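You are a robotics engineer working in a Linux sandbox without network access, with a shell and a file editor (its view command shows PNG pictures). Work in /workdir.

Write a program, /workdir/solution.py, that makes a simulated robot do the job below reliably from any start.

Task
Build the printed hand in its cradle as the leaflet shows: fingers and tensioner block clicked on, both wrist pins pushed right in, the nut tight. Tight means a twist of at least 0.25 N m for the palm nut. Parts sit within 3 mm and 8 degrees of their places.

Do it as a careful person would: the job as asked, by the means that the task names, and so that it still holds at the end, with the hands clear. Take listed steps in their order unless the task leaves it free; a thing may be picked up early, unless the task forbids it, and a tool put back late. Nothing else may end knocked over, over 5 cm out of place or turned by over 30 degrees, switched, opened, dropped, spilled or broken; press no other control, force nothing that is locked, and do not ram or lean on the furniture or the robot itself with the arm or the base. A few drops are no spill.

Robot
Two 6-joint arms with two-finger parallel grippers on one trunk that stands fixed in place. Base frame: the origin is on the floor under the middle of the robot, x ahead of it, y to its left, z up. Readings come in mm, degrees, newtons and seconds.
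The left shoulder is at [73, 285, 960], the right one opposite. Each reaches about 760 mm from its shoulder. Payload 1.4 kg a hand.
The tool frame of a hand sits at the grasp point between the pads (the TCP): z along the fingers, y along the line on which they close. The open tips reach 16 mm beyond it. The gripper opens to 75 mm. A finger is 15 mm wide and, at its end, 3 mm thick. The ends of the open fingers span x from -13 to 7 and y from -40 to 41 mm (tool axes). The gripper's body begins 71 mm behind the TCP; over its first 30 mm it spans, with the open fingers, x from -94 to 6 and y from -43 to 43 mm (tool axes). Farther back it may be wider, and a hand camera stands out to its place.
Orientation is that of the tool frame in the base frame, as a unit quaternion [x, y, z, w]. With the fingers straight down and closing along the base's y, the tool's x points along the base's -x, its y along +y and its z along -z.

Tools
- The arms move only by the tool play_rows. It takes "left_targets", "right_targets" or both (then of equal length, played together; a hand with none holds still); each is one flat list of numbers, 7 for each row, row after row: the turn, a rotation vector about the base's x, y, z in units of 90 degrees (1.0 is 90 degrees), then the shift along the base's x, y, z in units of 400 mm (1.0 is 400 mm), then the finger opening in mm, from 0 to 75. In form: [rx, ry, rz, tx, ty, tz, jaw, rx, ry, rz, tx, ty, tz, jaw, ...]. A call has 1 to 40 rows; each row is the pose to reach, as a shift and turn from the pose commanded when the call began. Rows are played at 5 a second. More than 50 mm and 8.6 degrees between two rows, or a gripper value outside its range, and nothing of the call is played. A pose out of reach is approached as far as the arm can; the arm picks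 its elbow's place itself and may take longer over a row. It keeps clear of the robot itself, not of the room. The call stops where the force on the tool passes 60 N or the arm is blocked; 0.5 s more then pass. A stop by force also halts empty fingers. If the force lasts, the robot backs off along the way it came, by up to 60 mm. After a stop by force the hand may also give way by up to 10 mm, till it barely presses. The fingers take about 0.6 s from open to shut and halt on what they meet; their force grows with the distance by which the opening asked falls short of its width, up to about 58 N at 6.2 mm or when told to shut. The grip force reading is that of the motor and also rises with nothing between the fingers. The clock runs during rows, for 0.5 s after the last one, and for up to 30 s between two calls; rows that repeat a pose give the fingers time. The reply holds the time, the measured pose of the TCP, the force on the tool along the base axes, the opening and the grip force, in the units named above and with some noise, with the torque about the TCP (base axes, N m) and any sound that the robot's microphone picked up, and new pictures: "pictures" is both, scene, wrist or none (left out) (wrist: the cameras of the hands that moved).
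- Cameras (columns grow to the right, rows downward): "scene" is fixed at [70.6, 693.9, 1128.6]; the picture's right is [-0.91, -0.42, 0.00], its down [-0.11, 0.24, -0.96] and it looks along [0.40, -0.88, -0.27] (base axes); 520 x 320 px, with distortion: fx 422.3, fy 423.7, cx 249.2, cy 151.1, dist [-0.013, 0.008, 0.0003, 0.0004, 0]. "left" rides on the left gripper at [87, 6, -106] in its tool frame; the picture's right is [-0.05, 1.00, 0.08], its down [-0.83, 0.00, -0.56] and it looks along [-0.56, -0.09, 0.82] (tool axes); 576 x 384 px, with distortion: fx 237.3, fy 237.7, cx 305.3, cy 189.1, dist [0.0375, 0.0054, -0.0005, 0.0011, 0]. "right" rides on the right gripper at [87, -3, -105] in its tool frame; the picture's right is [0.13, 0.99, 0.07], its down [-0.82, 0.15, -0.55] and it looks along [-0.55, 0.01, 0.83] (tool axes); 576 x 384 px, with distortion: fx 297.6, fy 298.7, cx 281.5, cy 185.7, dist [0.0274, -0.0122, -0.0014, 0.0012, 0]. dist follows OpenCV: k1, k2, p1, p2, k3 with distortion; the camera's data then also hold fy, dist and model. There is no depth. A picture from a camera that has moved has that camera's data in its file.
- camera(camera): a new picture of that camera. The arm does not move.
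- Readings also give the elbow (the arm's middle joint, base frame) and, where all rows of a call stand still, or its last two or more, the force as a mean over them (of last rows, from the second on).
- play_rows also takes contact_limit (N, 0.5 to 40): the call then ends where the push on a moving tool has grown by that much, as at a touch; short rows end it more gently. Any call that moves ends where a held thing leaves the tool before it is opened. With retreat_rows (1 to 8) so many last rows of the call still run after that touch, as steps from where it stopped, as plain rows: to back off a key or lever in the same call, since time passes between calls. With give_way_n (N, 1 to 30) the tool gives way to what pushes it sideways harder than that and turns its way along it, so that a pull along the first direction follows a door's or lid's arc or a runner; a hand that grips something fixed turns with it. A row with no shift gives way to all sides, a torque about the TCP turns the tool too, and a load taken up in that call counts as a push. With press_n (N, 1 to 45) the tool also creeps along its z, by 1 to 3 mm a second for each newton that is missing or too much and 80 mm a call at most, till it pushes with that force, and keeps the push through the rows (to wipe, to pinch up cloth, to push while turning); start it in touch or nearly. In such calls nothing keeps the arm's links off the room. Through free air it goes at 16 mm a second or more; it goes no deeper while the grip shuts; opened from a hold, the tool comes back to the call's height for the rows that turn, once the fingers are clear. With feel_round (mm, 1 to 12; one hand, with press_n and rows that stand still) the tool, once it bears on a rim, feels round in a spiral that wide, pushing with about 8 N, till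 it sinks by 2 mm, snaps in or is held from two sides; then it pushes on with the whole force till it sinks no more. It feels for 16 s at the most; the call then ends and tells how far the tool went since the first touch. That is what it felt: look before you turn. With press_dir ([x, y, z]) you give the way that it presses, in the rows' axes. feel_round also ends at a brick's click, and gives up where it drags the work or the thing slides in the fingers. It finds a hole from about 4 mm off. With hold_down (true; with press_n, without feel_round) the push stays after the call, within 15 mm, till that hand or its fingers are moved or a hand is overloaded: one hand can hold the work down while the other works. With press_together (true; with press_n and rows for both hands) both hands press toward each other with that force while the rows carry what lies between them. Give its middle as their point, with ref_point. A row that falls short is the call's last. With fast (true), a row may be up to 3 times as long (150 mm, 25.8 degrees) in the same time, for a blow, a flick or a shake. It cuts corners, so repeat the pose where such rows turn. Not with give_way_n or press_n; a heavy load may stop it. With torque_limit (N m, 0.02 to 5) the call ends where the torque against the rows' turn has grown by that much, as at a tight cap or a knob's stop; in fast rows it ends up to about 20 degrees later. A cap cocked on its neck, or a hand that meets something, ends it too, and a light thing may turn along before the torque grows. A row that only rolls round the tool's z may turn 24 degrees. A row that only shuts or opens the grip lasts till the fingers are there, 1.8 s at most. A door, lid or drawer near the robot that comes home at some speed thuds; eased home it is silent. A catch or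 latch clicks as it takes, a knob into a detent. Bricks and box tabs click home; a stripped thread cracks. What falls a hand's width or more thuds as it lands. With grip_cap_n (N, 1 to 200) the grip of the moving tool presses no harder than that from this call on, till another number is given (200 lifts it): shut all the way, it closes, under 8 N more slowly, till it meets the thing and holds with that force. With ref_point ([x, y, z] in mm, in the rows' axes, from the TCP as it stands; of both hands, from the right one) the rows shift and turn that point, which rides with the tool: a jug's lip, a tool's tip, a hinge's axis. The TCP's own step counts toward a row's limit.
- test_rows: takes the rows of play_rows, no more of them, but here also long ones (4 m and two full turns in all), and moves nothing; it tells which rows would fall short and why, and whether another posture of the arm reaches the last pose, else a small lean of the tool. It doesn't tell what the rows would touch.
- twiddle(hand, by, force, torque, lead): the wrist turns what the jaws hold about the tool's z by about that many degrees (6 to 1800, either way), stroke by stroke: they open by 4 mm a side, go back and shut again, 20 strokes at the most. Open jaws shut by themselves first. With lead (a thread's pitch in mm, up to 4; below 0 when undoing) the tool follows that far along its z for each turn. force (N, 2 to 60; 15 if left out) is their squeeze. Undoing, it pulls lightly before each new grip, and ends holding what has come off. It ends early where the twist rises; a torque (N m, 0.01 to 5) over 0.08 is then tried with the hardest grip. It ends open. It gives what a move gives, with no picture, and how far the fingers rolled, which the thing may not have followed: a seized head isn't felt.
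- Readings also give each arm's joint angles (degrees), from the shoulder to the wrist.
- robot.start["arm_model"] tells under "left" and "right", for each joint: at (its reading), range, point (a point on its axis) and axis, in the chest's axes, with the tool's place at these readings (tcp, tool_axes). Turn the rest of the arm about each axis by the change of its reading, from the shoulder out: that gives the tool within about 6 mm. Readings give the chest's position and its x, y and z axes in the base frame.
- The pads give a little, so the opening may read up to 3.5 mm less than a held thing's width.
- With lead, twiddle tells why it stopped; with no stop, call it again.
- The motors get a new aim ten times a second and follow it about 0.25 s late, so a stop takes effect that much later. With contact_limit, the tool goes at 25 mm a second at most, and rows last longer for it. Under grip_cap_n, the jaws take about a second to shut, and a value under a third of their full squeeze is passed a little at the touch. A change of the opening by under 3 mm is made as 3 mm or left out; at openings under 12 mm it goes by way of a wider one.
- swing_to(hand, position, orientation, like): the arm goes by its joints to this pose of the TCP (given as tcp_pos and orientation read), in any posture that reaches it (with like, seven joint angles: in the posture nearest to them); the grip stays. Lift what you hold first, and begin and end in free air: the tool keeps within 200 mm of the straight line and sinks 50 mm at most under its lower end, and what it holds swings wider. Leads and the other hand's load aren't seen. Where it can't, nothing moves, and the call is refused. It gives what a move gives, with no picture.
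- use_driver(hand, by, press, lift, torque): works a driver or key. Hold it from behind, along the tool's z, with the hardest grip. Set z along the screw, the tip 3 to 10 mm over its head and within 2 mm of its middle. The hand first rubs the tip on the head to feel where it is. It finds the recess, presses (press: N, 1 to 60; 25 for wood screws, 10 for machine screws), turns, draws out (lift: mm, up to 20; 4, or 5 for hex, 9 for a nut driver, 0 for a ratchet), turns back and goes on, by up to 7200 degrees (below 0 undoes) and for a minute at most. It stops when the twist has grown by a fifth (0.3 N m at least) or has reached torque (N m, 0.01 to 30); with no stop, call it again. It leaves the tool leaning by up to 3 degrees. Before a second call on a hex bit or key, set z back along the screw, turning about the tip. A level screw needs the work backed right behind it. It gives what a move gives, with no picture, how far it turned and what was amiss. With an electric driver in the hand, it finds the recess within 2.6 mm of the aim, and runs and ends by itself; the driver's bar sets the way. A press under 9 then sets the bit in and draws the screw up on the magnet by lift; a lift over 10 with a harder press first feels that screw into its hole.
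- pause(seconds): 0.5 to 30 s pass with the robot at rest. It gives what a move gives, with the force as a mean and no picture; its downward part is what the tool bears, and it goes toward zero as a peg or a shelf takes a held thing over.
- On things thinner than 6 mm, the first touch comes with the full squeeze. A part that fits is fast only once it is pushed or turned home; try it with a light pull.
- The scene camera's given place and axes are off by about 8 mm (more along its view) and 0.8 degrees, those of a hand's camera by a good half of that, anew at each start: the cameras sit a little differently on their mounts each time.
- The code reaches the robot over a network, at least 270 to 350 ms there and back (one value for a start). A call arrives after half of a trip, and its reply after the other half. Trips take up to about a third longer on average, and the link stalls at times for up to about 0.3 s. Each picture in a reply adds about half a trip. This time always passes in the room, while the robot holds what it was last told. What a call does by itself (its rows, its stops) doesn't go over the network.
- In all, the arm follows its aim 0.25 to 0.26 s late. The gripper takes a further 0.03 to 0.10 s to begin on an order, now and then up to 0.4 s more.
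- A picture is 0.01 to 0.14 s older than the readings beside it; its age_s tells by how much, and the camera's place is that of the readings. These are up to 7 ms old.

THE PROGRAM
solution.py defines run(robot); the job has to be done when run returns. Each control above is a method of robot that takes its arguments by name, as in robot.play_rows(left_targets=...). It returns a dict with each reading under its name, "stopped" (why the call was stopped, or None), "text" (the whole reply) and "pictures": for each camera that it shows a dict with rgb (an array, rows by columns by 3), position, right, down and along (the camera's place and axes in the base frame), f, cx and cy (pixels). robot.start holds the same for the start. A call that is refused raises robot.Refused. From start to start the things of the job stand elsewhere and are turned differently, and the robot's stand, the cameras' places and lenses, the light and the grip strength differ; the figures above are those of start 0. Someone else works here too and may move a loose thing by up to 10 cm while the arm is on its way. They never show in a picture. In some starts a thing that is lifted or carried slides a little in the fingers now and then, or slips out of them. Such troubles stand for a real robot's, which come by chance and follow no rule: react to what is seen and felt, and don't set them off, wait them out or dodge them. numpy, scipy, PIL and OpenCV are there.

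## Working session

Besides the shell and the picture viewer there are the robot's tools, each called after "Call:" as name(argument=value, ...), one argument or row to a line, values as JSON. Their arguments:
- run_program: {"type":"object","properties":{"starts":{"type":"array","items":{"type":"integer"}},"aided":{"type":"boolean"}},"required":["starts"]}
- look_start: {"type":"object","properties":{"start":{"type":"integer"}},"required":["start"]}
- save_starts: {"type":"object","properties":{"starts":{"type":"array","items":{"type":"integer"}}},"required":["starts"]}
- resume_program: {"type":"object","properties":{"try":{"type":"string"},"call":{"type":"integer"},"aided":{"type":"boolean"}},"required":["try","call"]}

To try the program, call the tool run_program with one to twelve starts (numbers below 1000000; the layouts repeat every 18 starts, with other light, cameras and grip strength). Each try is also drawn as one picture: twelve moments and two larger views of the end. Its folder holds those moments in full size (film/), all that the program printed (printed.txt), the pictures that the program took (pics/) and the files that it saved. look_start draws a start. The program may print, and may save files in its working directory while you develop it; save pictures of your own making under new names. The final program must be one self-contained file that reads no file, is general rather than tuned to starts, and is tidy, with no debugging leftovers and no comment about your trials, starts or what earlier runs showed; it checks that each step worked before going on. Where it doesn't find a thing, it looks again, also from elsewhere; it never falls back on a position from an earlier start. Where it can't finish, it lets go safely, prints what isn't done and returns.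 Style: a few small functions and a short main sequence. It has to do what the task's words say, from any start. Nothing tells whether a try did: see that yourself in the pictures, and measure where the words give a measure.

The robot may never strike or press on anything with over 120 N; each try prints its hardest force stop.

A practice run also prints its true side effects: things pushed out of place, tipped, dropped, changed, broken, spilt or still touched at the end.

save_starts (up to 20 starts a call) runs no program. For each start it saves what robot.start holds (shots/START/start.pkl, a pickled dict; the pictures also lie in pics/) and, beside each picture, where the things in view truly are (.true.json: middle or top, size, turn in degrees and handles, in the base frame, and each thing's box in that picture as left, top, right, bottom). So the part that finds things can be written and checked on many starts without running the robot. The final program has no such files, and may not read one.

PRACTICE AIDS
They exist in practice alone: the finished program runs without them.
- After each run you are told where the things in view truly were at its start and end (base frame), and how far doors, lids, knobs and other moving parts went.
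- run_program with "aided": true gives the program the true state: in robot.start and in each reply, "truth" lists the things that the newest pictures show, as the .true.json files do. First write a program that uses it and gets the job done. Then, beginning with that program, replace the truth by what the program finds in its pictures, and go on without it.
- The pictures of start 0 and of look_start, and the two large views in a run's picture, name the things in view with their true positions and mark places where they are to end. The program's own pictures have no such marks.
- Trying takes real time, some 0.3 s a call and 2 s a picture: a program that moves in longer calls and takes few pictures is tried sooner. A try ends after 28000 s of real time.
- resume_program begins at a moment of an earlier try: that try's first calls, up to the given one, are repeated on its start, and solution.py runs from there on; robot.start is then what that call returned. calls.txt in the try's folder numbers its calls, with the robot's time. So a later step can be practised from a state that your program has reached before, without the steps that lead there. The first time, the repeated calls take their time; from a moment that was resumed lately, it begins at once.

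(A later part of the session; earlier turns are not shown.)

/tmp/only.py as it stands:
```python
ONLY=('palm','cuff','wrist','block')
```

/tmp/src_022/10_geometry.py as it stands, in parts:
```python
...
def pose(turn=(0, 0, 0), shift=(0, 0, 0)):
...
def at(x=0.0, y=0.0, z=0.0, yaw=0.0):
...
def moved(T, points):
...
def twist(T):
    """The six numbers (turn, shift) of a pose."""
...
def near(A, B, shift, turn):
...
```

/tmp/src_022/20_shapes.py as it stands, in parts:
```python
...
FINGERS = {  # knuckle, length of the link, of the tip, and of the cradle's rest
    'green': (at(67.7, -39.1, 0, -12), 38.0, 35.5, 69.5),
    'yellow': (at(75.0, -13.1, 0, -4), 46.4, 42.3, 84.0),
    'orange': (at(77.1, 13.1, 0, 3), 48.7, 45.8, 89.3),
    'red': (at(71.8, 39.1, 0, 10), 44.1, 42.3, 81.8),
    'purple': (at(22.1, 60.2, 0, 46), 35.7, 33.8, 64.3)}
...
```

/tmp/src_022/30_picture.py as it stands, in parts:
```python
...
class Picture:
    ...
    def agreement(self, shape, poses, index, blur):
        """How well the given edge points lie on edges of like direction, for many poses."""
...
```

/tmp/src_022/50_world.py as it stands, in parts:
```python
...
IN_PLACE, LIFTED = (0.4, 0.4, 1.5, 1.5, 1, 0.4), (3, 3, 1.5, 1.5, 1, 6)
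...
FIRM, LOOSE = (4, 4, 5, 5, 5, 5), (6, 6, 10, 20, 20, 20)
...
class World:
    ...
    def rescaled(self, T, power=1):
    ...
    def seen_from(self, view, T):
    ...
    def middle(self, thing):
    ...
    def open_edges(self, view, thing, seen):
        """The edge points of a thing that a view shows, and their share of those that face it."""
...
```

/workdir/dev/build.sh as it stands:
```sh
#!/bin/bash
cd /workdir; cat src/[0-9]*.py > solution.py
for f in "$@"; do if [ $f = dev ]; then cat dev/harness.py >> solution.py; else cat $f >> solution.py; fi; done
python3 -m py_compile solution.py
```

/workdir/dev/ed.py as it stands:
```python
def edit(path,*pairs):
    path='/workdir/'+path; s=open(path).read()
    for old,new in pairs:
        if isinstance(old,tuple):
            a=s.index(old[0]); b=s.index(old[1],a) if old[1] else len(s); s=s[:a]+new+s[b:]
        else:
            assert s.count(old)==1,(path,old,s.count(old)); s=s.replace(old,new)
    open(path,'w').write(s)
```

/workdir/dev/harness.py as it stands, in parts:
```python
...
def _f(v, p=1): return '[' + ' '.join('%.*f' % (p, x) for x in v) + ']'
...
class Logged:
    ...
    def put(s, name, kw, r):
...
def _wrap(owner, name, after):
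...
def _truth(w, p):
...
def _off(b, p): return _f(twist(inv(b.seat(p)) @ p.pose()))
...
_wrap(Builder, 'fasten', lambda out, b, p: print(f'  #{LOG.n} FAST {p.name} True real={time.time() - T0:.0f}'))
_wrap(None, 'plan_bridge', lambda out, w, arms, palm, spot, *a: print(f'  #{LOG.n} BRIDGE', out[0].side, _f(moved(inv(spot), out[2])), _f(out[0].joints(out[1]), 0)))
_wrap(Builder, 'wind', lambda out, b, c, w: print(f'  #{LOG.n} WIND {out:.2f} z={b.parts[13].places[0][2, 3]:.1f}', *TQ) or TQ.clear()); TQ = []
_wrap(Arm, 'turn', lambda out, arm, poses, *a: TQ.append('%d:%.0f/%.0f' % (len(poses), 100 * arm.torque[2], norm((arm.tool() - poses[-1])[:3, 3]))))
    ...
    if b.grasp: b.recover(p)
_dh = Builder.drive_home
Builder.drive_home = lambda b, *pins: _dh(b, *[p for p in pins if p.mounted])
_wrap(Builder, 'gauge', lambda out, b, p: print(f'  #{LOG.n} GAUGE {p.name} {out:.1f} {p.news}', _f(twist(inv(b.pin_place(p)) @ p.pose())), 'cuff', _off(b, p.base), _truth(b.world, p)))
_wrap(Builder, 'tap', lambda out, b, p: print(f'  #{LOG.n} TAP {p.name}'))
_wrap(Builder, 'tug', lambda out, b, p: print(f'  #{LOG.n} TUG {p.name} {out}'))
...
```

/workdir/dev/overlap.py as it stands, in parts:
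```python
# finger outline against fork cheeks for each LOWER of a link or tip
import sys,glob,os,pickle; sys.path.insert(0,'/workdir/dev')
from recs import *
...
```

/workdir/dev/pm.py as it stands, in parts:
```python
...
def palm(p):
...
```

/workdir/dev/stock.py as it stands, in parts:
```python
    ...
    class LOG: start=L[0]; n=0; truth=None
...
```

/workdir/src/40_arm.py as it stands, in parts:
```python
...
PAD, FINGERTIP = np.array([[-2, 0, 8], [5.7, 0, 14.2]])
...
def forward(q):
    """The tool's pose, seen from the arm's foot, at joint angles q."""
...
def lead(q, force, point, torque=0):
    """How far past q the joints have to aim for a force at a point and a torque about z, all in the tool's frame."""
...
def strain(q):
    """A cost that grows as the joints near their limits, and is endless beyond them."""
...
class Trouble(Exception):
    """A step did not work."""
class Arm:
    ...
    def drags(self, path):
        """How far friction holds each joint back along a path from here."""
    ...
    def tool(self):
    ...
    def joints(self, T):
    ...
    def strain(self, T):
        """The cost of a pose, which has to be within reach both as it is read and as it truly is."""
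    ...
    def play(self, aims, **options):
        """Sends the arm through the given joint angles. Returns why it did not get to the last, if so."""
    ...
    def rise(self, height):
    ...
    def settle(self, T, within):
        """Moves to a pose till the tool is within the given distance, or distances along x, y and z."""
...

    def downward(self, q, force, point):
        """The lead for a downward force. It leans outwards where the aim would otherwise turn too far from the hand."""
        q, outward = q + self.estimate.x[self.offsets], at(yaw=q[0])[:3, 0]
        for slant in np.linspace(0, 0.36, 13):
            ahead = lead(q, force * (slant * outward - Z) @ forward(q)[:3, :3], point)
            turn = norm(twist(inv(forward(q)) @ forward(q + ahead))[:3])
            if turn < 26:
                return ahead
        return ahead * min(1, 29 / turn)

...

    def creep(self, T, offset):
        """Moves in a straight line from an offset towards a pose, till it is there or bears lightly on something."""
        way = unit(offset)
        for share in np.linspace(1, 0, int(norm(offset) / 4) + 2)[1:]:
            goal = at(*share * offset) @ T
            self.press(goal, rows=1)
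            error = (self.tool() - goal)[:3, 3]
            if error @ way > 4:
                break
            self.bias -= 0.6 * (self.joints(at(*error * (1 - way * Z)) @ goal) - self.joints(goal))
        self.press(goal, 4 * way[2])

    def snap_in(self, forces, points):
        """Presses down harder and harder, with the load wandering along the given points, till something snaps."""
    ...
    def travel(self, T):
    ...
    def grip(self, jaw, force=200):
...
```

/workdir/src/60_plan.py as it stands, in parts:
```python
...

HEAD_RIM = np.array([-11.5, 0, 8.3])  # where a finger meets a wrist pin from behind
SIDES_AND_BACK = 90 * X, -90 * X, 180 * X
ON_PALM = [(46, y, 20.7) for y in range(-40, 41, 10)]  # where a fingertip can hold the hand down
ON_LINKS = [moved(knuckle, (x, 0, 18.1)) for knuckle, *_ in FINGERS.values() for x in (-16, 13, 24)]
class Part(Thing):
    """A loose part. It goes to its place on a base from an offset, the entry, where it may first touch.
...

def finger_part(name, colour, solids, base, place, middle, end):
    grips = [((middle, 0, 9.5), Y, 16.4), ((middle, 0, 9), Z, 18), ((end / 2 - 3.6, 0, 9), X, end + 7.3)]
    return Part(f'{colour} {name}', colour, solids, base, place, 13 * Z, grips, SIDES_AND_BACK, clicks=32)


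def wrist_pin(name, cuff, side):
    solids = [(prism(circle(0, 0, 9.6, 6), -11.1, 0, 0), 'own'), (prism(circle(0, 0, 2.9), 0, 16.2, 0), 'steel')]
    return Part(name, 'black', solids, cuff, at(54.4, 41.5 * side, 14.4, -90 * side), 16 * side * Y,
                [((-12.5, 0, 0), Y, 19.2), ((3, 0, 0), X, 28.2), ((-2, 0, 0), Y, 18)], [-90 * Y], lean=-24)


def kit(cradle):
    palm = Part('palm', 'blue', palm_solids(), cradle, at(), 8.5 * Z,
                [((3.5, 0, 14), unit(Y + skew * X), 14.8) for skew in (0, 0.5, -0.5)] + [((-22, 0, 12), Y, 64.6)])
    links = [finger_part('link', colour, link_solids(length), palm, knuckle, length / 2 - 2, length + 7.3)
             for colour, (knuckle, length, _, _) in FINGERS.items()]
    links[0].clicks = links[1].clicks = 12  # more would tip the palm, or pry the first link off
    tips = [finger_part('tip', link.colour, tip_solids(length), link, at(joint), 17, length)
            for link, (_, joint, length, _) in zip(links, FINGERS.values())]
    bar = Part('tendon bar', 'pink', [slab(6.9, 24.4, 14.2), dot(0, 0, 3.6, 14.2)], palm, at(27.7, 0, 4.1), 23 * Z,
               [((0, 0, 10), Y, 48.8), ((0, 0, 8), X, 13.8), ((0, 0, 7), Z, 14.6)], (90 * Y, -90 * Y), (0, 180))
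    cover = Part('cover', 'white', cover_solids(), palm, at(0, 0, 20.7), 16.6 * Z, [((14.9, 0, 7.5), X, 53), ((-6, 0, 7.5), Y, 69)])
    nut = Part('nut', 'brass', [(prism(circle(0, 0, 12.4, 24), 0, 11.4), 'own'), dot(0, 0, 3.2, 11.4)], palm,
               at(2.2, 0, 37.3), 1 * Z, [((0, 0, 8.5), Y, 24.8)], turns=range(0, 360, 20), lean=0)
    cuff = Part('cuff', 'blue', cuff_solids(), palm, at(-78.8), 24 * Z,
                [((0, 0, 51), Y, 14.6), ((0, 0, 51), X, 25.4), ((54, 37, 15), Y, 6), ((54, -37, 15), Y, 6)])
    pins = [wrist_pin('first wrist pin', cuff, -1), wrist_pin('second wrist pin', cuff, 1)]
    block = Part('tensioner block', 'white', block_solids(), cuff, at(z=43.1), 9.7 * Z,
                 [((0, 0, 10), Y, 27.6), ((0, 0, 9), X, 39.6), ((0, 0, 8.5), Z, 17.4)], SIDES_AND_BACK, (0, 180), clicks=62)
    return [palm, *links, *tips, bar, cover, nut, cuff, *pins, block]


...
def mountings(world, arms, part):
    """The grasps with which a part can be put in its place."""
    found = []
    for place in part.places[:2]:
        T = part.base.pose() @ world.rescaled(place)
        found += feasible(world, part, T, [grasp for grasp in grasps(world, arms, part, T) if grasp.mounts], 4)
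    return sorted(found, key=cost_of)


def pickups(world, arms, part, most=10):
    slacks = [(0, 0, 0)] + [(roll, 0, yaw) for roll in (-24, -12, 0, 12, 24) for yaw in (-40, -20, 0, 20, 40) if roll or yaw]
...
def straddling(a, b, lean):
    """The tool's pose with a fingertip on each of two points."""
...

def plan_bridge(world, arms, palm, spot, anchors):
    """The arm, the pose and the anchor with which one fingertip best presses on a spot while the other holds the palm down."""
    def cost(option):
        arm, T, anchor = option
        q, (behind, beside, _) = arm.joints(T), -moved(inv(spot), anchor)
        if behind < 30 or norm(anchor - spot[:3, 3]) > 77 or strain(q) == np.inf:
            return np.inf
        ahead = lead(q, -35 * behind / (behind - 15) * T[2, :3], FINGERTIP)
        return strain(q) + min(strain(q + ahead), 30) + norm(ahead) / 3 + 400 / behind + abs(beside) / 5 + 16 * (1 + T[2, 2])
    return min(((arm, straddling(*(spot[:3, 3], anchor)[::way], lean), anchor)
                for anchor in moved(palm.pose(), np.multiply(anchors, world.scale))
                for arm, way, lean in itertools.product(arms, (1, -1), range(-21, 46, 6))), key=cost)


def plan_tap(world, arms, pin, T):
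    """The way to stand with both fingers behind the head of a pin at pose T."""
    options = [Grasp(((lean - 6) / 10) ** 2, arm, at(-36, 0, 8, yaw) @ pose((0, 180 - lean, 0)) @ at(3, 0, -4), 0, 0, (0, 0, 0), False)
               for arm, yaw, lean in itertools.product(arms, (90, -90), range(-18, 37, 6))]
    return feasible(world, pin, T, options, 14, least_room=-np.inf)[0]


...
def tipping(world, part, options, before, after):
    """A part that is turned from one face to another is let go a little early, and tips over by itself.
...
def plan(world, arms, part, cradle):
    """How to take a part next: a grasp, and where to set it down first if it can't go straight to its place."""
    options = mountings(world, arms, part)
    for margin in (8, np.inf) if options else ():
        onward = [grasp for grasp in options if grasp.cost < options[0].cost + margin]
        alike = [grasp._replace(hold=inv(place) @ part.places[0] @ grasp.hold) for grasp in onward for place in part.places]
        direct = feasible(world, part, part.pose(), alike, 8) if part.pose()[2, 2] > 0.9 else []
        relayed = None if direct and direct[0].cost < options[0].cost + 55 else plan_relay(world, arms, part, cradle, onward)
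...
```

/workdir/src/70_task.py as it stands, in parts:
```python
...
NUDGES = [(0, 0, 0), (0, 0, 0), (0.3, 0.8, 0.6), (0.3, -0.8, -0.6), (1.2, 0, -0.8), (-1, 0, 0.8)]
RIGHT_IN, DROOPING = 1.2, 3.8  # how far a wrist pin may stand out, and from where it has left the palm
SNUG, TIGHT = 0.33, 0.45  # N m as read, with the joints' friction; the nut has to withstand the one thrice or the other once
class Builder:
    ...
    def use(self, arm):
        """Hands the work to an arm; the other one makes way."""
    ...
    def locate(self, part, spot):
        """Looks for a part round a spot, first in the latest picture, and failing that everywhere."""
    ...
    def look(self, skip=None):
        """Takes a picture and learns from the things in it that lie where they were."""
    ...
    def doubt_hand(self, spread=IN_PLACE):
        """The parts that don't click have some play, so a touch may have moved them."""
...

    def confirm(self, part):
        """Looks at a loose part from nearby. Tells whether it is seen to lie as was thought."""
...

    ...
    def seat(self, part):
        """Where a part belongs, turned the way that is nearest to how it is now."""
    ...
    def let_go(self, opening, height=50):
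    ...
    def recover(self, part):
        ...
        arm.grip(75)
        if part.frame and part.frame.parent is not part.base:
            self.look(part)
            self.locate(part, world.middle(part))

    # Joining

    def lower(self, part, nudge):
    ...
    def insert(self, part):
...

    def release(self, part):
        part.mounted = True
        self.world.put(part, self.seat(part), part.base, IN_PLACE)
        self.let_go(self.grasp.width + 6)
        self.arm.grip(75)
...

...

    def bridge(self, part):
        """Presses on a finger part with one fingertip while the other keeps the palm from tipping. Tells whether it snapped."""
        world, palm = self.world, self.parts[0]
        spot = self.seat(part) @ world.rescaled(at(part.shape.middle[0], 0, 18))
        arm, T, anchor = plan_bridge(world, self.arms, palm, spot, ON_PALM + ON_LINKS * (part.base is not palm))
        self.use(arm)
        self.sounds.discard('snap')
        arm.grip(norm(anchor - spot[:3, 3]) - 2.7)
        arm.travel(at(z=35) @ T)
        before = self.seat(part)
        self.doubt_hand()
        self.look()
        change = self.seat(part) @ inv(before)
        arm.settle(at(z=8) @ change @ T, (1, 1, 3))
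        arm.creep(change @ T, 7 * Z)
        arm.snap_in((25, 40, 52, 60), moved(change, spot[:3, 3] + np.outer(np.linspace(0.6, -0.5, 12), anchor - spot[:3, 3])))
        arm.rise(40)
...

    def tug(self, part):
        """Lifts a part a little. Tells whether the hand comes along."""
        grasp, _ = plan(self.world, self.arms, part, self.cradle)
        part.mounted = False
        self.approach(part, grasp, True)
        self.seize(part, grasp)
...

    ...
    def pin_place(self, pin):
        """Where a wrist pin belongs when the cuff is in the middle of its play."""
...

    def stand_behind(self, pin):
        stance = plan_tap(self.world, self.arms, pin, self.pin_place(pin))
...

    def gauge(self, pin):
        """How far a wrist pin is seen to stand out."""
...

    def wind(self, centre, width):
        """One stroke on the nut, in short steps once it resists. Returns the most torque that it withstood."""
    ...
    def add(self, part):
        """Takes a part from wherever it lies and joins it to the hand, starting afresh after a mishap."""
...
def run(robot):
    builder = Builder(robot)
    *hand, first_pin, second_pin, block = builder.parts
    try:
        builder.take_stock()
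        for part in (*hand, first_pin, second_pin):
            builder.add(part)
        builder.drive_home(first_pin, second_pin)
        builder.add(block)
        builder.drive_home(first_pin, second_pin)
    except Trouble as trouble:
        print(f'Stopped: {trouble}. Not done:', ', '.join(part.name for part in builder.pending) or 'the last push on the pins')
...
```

```bash
cd /workdir && cat > /tmp/e.py <<'EOF'
import sys; sys.path.insert(0,'/workdir/dev')
from ed import edit
edit('src/40_arm.py',
(('    def downward(self','    def creep('), '''    def pushing(self, q, force, point):
        """The lead for a force, which is made to lean outwards where the aim would otherwise turn too far from the hand."""
        q, outward = q + self.estimate.x[self.offsets], at(yaw=q[0])[:3, 0] * norm(force)
        for slant in np.linspace(0, 0.36, 13):
            ahead = lead(q, (force + slant * outward) @ forward(q)[:3, :3], point)
            turn = norm(twist(inv(forward(q)) @ forward(q + ahead))[:3])
            if turn < 26:
                return ahead
        return ahead * min(1, 29 / turn)

    def press(self, T, force=0, points=(PAD,), rows=4, way=Z):
        """Moves to a pose where the tool may touch something, and pushes against a way at points of the tool in turn."""
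        q = self.joints(T)
        first, *others = q + self.drags([q])[0] + self.bias + [self.pushing(q, -force * way, point) for point in points]
        rows = max(rows, min(int(abs(first - self.aim).max() / 1.5), 16))
        return self.play([*np.linspace(self.aim, first, rows + 1)[1:], *others])

'''),
("        self.press(goal, 4 * way[2])\n", "        self.press(goal, 4 if error @ way > 4 else 4 * way[2], way=way)\n"))
edit('src/60_plan.py',
(('def finger_part(','def wrist_pin('), '''def finger_part(name, colour, solids, base, place, end):
    grips = [((20, 0, 9.5), Y, 16.4), ((17, 0, 9), Z, 18), ((end / 2 - 3.6, 0, 9), X, end + 7.3)]  # the first clears the fork
    return Part(f'{colour} {name}', colour, solids, base, place, 13 * Z, grips, SIDES_AND_BACK, clicks=52)


'''),
("palm, knuckle, length / 2 - 2, length + 7.3)", "palm, knuckle, length + 7.3)"),
("link, at(joint), 17, length)", "link, at(joint), length)"),
("(0, 180), clicks=62)", "(0, 180), clicks=4)"),
(('def plan_bridge(','def plan_tap('), '''def effort(arm, T, force=0):
    """What it costs an arm to be at pose T and press down there."""
    q = arm.joints(T)
    ahead = lead(q, -force * T[2, :3], FINGERTIP) if strain(q) < np.inf else 0 * q
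    return arm.strain(T) + min(strain(q + ahead), 30) + norm(ahead) / 3 + 16 * (1 + T[2, 2])


def plan_bridge(world, arms, part, seat, palm):
    """How to press a part on with the fingertips: the arm, its pose and opening, and the points that take the load in turn.

    On a finger's part, one fingertip presses while the other keeps the palm from tipping.
    """
    spot = seat @ world.rescaled(at(part.shape.middle[0], 0, 18))
    if part.colour in FINGERS:
        anchors = moved(inv(spot) @ palm.pose(), np.multiply(ON_PALM + ON_LINKS * (part.base is not palm), world.scale))
        spans = [(abs(b[1]) / 5 - 550 / b[0], 0 * b, b) for b in anchors if b[0] < -30 and norm(b) < 77]
        shares = np.linspace(0.6, -0.5, 12)
    else:
        spans, shares = [(0, 6 * axis, -6 * axis) for axis in (X, Y)], [0.5]
    options = [(cost + effort(arm, T, 50), arm, T, norm(b - a) - 2.7, moved(spot, a + np.outer(shares, b - a)))
               for (cost, a, b), arm, way, lean in itertools.product(spans, arms, (1, -1), range(-21, 46, 6))
               for T in [straddling(*moved(spot, (a, b)[::way]), lean)]]
    return min(options, key=cost_of)[1:]


def plan_overview(arms, palm):
    """An arm and a pose with its camera over the hand's middle line, from where both wrist pins show against the plate."""
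    poses = [palm.pose() @ at(-24, 0, 68, yaw) @ pose((0, 180 - lean, 0), (lean + ahead, 0, 0))
             for yaw, lean, ahead in itertools.product((0, 180), range(-12, 31, 6), (10, 30))]
    return min(itertools.product(arms, poses), key=lambda option: effort(*option))


'''))
edit('src/70_task.py',
("RIGHT_IN, DROOPING = 1.2, 3.8", "RIGHT_IN, DROOPING = 1.6, 3.8"),
('''        if part.frame and part.frame.parent is not part.base:
            self.look(part)
            self.locate(part, world.middle(part))
''', '''        if part.frame and part.frame.parent is not part.base:
            if self.confirm(part) and near(part.pose(), self.seat(part), 3.5, 8):
                self.count_in(part)
            else:
                self.locate(part, world.middle(part))
'''),
('''    def release(self, part):
        part.mounted = True
        self.world.put(part, self.seat(part), part.base, IN_PLACE)
''', '''    def count_in(self, part):
        part.mounted = True
        self.world.put(part, self.seat(part), part.base, IN_PLACE)

    def release(self, part):
        self.count_in(part)
'''),
(('    def bridge(self','    def tug('), '''    def bridge(self, part):
        """Presses a part on with the fingertips. Tells whether it snapped."""
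        before = self.seat(part)
        arm, T, opening, points = plan_bridge(self.world, self.arms, part, before, self.parts[0])
        self.use(arm)
        self.sounds.discard('snap')
        arm.grip(opening)
        self.view_hand(at(z=35) @ T)
        change = self.seat(part) @ inv(before)
        arm.settle(at(z=8) @ change @ T, (1, 1, 3))
        arm.creep(change @ T, 7 * Z)
        arm.snap_in((25, 40, 52, 60) if len(points) > 1 else range(12, 63, 10), moved(change, points))
        arm.rise(40)
        return 'snap' in self.sounds

'''),
('''        grasp, _ = plan(self.world, self.arms, part, self.cradle)
        part.mounted = False
''', '''        grasp = mountings(self.world, self.arms, part)[0]
        grasp, part.mounted = grasp._replace(opening=grasp.width + 6), False
'''),
('''    def confirm(self, part):''', '''    def view_hand(self, T):
        self.arm.travel(T)
        self.doubt_hand()
        return self.look()

    def confirm(self, part):'''),
(('    def stand_behind(','    def wind('), '''    def gauge(self, view, pin):
        """How far a wrist pin is seen to stand out; endlessly if it has fallen off."""
        world, outs, trials = self.world, np.arange(-2.5, 11, 0.25), []
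        poses = self.pin_place(pin) @ [pose(-np.interp(out, (2, 5), (5.5, 12)) * Y, -0.5 * Z) @ at(-out) for out in outs]
        for roll in range(0, 60, 15):
            seen = world.seen_from(view, poses @ pose(roll * X))
            trials.append(view.agreement(pin.shape, seen, world.open_edges(view, pin, seen[14])[0], 0.3))
        scores = np.max(trials, axis=0)
        world.put(pin, poses[scores.argmax()], pin.base, FIRM)
        pin.score = scores.max()
        return outs[scores.argmax()] if scores.max() > 0.25 else np.inf

    def tap(self, pin):
        """Pushes a wrist pin in with the back of an opening finger, slowly so that nothing is jolted."""
        _, arm, stance, _, narrow, *_ = plan_tap(self.world, self.arms, pin, self.pin_place(pin))
        self.use(arm)
        arm.jaw = narrow
        self.view_hand(at(z=45) @ self.pin_place(pin) @ stance)
        arm.settle(self.pin_place(pin) @ stance, 2)
        self.look(pin)
        _, gap, depth = moved(inv(arm.tool()) @ self.pin_place(pin), self.world.scale * HEAD_RIM)
        for short in (9.6, 6.4, 3.2, 0):
            arm.grip(2 * (abs(gap) - np.interp(depth, (-12.4, 14.2), (7.45, 2.7))) - short)
        self.let_go(narrow)

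    def drive_home(self, pins):
        """Whatever shifts the cuff works the wrist pins out, so they are put back till both are seen to be right in."""
        for _ in range(12):
            arm, T = plan_overview(self.arms, self.parts[0])
            self.use(arm)
            arm.jaw = 75
            view = self.view_hand(T)
            outs = {pin: self.gauge(view, pin) for pin in pins}
            if max(outs.values()) < RIGHT_IN:
                return
            loose = [pin for pin in pins if outs[pin] > DROOPING]
            self.pending[:0] = loose
            for pin in loose:
                pin.mounted = False
                if outs[pin] == np.inf:
                    self.locate(pin, self.world.middle(pin))
            for pin in loose:
                self.add(pin)
            if not loose:
                self.tap(max(pins, key=outs.get))
        print('The wrist pins are not both seen to be right in.')

'''),
('''        builder.drive_home(first_pin, second_pin)
        builder.add(block)
        builder.drive_home(first_pin, second_pin)
''', '''        builder.drive_home(pins)
        builder.add(block)
        builder.drive_home(pins)
'''),
("    *hand, first_pin, second_pin, block = builder.parts\n", "    *hand, block = builder.parts\n    pins = hand[-2:]\n"),
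("        for part in (*hand, first_pin, second_pin):\n", "        for part in hand:\n"))
edit('src/60_plan.py',
("HEAD_RIM = np.array([-11.5,", "HEAD_RIM = np.array([-11.9,"),
('''    return sorted(found, key=cost_of)


def pickups''', '''    if not found:
        raise Trouble('its place cannot be reached')
    return sorted(found, key=cost_of)


def pickups'''),
("    for margin in (8, np.inf) if options else ():\n", "    for margin in (8, np.inf):\n"))
edit('dev/harness.py',
(("_wrap(None, 'plan_bridge'","_wrap(Builder, 'wind'"), "_wrap(None, 'plan_bridge', lambda out, *a: print(f'  #{LOG.n} BRIDGE', out[0].side, '[%.0f]' % out[2], _f(out[0].joints(out[1]), 0)))\n"),
(("_dh = Builder.drive_home","_wrap(Builder, 'tap'"), '''_dh = Builder.drive_home
Builder.drive_home = lambda b, pins: all(p.mounted for p in pins) and _dh(b, pins)
_wrap(Builder, 'gauge', lambda out, b, v, p: print(f'  #{LOG.n} GAUGE {p.name} {out:.1f} e={p.score:.2f}', 'cuff', _off(b, p.base), _truth(b.world, p)))
'''))
EOF
python3 /tmp/e.py && dev/build.sh dev && cat dev/stock.py | head -40; cat dev/t_all.py
```

```text
# offline: rebuild a Builder from data/stock{S}.p (no pictures)
import sys,pickle,json
exec(compile(open('solution.py').read(),'solution.py','exec'))
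def load(s):
    global LOG
    L=pickle.load(open(f'runs/007_start{s}/log.pkl','rb'))
    class LOG: start=L[0]; n=0; truth=None
    b=Builder(LOG); w=b.world; D=pickle.load(open(f'data/stock{s}.p','rb'))
    w.estimate.x[:]=D['x'][:len(w.estimate.x)]
    w.things.append(Thing('leaflet','white',[(prism([(0,0),(155,277),(155,0)],-218,218,1)/w.scale,'own')],6))
    for t,T in zip(w.things,D['poses']):
        if T is not None: w.put(t,T,w.table,ON_TABLE)
    return b,w
def why(b,p,only=True):
  w=b.world
  for T in (b.cradle.pose()@w.rescaled(p.places[0]),p.pose()):
    for g in grasps(w,b.arms,p,T):
      if g.mounts or not only:
        P=tool_pose(g,T)
        if g.arm.strain(P)<1e9: print(g.arm.side,round(g.cost,1),g.arm.joints(P).round(),g.arm.strain(P).round(1),round(clearance(w,g.arm,P,g.width+4,p,T),1),round(clearance(w,g.arm,P,g.width+12,p,T),1),twist(g.hold)[3:],g.hold[:3,0].round(2))
    print()
def built(b,n):
    w=b.world
    for p in b.parts[:n]: w.put(p,b.cradle.pose()@w.rescaled(p.places[0]),b.cradle.frame,IN_PLACE)
def blockers(b,p,n=6,gap=8,slacks=None):
    w=b.world; T=p.pose(); out=[]
    slacks=slacks or [(r,0,y) for r in (-24,-12,0,12,24) for y in (-20,0,20)]
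    for g in grasps(w,b.arms,p,T,slacks):
        P=tool_pose(g,T); st=g.arm.strain(P)
        if st<1e9: out.append((clearance(w,g.arm,P,g.width+gap,p,T),st,g,P))
    out.sort(key=lambda o:-o[0]); things=w.things
    for c,st,g,P in out[:n]:
        w.things=[]; who=[('table/trunk',round(clearance(w,g.arm,P,g.width+gap,p,T),1))]
        for t in things:
            w.things=[t]; r=clearance(w,g.arm,P,g.width+gap,p,T)
            if r<min(1,who[0][1]-.06): who.append((t.name,round(r,1)))
        w.things=things
        print('  ',g.arm.side,'w%.0f'%g.width,g.slack,'z',P[:3,2].round(2),'x',P[:3,0].round(2),'st %.0f'%st,g.arm.joints(P).round(),[(a,float(x)) for a,x in who])
exec(open('dev/stock.py').read())
import io; OUT=sys.stdout; sys.stdout=io.StringIO()
for s in map(int,sys.argv[1:]):
    b,w=load(s); out=[]
    for p in b.parts:
        seq=''
        try:
            for k in range(4):
                if not p.frame: seq='?'; g=mountings(w,b.arms,p)[0]; break
                g,relay=plan(w,b.arms,p,b.cradle); seq+='%s%.0f'%(g.arm.side[0],g.cost)
                if relay is None: break
                w.put(p,relay,w.table,ON_TABLE)
        except Trouble as t: seq+='FAIL'
        w.put(p,p.base.pose()@w.rescaled(p.places[0]),p.base,IN_PLACE)
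        if p.colour in FINGERS:
            spot=p.pose()@w.rescaled(at(p.shape.middle[0],0,18)); arm,T,a=plan_bridge(w,b.arms,b.parts[0],spot,ON_PALM+ON_LINKS*(p.base is not b.parts[0]))
            seq+='/%s%.0f,%.0f'%(arm.side[0].upper(),arm.strain(T),np.degrees(np.arccos(-T[2,2])))
        if p.name=='nut': seq+='/%d'%(7*len(plan_stroke(g.arm,p.pose()@at(z=7))))
        out.append(seq)
    print(s,*out,flush=True,file=OUT)
```

```bash
cd /workdir && python3 - <<'EOF'
import sys; sys.path.insert(0,'/workdir/dev')
from ed import edit
edit('dev/t_all.py',(("        if p.colour in FINGERS:","        if p.name=='nut'"),'''        if p.clicks:
            arm,T,o,a=plan_bridge(w,b.arms,p,p.pose(),b.parts[0])
            seq+='/%s%.0f,%.0f'%(arm.side[0].upper(),arm.strain(T),np.degrees(np.arccos(-T[2,2])))
        if p.name=='cuff':
            arm,T=plan_overview(b.arms,b.parts[0]); seq+='/O%s%.0f,%.0f,%.0f'%(arm.side[0].upper(),arm.strain(T),np.degrees(np.arccos(-T[2,2])),T[0,0])
'''))
EOF
(python3 dev/t_all.py 0 2 4 5 6 8 > /tmp/a1 2>&1 &  time python3 dev/t_all.py 1 3 13 16 17 12 > /tmp/a2 2>&1; wait); cat /tmp/a1 /tmp/a2 | cut -c1-330
```

```text
Traceback (most recent call last):
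  File "/workdir/dev/t_all.py", line 4, in <module>
    b,w=load(s); out=[]
        ~~~~^^^
  File "<string>", line 6, in load
FileNotFoundError: [Errno 2] No such file or directory: 'runs/007_start0/log.pkl'
Traceback (most recent call last):
  File "/workdir/dev/t_all.py", line 4, in <module>
    b,w=load(s); out=[]
        ~~~~^^^
  File "<string>", line 6, in load
FileNotFoundError: [Errno 2] No such file or directory: 'runs/007_start1/log.pkl'
real	0m0.526s
user	0m0.863s
sys	0m0.082s
```

```bash
cd /workdir && ls data/stock*.p | tr '\n' ' '; S=($(ls data/stock*.p | sed 's/[^0-9]//g')); (python3 dev/t_all.py ${S[@]:0:6} > /tmp/a1 2>&1 &  time python3 dev/t_all.py ${S[@]:6} > /tmp/a2 2>&1; wait); cat /tmp/a1 /tmp/a2 | cut -c1-330
```

```text
data/stock18.p data/stock19.p data/stock20.p data/stock21.p data/stock22.p data/stock23.p data/stock24.p data/stock25.p data/stock26.p data/stock29.p data/stock30.p data/stock32.p 18 r3 r8r2/R0,15 r3/R0,9 r0r2/R0,9 r4/R0,10 r0r2/R0,9 r9/R0,9 r5/R0,21 r12/R0,21 l0r3/R0,15 r21r2/R0,9 r3 r5 r16r2/245 l11r5/OR0,0,-1 r8 r4 r2/R0,9
19 l3r4 ?/R0,15 r2r2/R0,15 r8/R0,15 r2/R0,15 r10/R0,9 r2/R0,15 r4r2/R0,15 l2r2/R0,15 r0r2/R0,9 r2/R0,9 r5r3 r5 r1/238 r9/OR0,0,-1 r14 r23r2 r4/R0,9
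20 r7 r6r2/R0,15 r3/R0,15 r2/R0,15 l0r2/R0,15 r3/R0,9 r0r2/R0,15 l0r2/R0,15 r2/R0,15 r2/R0,15 FAIL/R0,9 r4 r5 r1/238 r6/OR0,0,-1 r2 r2 r2/R0,9
21 r6 r3/R0,15 r2/R0,15 r2/R0,15 r3/R0,15 r2/R0,9 r2/R0,15 r2/R0,15 r0r2/R0,15 r2/R0,9 r9r2/R0,9 r40r3 r5 r1/245 l12r6/OR0,0,-1 r2 r5 ?/R0,9
22 r2 r4r2/R0,10 r2/R0,9 r0r2/R0,9 r2/R0,10 r0r2/R0,9 r2/R0,9 r1r2/R0,9 r3/R0,9 r3/R0,9 r2/R0,9 r14 r5 r1/238 r11/OR0,0,-1 r2 r10r2 r3/R0,9
23 r5 r0r1/R0,10 r1/R0,9 r2/R0,15 r6/R0,15 r14r1/R0,9 l0r1/R0,9 r0r1/R0,9 r1/R0,9 r2/R0,9 r5r1/R0,9 r3 r5 r1/238 l16r5/OR0,0,-1 l0r2 r3 r2/R0,9
24 l3r4 r4/R1,21 r10r4/R0,27 ?/R0,27 r6r4/R0,27 r0r2/R0,15 r10r5/R0,33 r5/R0,45 r6/R0,33 r0r5/R1,45 ?/R0,15 ? r7 l0r1/238 l31r7/OR0,6,-1 r10r2 r6r2 r2/R0,9
25 l10 l4/L0,15 l9l3/L1,15 l3/L1,15 l3/L0,15 l18/L0,9 l9l3/L1,9 r12l3/L0,21 r0l3/L0,21 l7l3/L0,15 l0l2/L0,9 l3 l5 r0l1/238 l13l6/OL0,0,-1 l4 l6l2 l4/L0,9
26 r4r2 r14/R0,15 r4/R0,15 r13r2/R0,9 r0r2/R0,15 r0r2/R0,9 r0r2/R0,15 r5/R0,15 l6r2/R0,9 l0r2/R0,9 r3r2/R0,9 r3 r5 r1/245 r10r5/OR0,0,-1 r2 r3r2 r2/R0,9
29 l3 l5/L0,33 r0l5/L1,33 r0l5/L1,33 l0l4/L1,27 r0l3/L0,15 l9/L0,45 r0l13/L1,45 r0l13/L0,45 r6l8/L0,39 l31l3/L0,15 r0l2 l10 l2/238 l14l5/OL0,12,-1 r9l7 r59l2 l10/L0,9
30 l3r8r4 r4/R1,21 r0r4/R0,33 r4/R0,33 r0r4/L0,39 r3/R0,15 r6/R0,33 r0r7/R0,33 r0r9/R1,39 r9/L0,45 r4/L1,21 r2r2 l21r9 l6r3/238 l3r9/OR0,12,-1 l1r2 l0r12 r6/R0,9
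32 ? r0l1/L0,15 r0l1/L1,15 r0l1/L0,15 r9l1/L0,10 l1/L0,9 r1l1/L0,9 l2/L1,15 l0l2/L0,15 l2/L0,9 l6l1/L0,9 ? l5 l1/238 l5/OL0,0,-1 l5 l2 l9/L0,9
real	0m44.404s
user	0m43.686s
sys	0m0.260s
```

```bash
cd /workdir
dev/build.sh dev /tmp/only.py && rm -rf /tmp/src_023 && cp -r src /tmp/src_023
```

```text
(no output)
```

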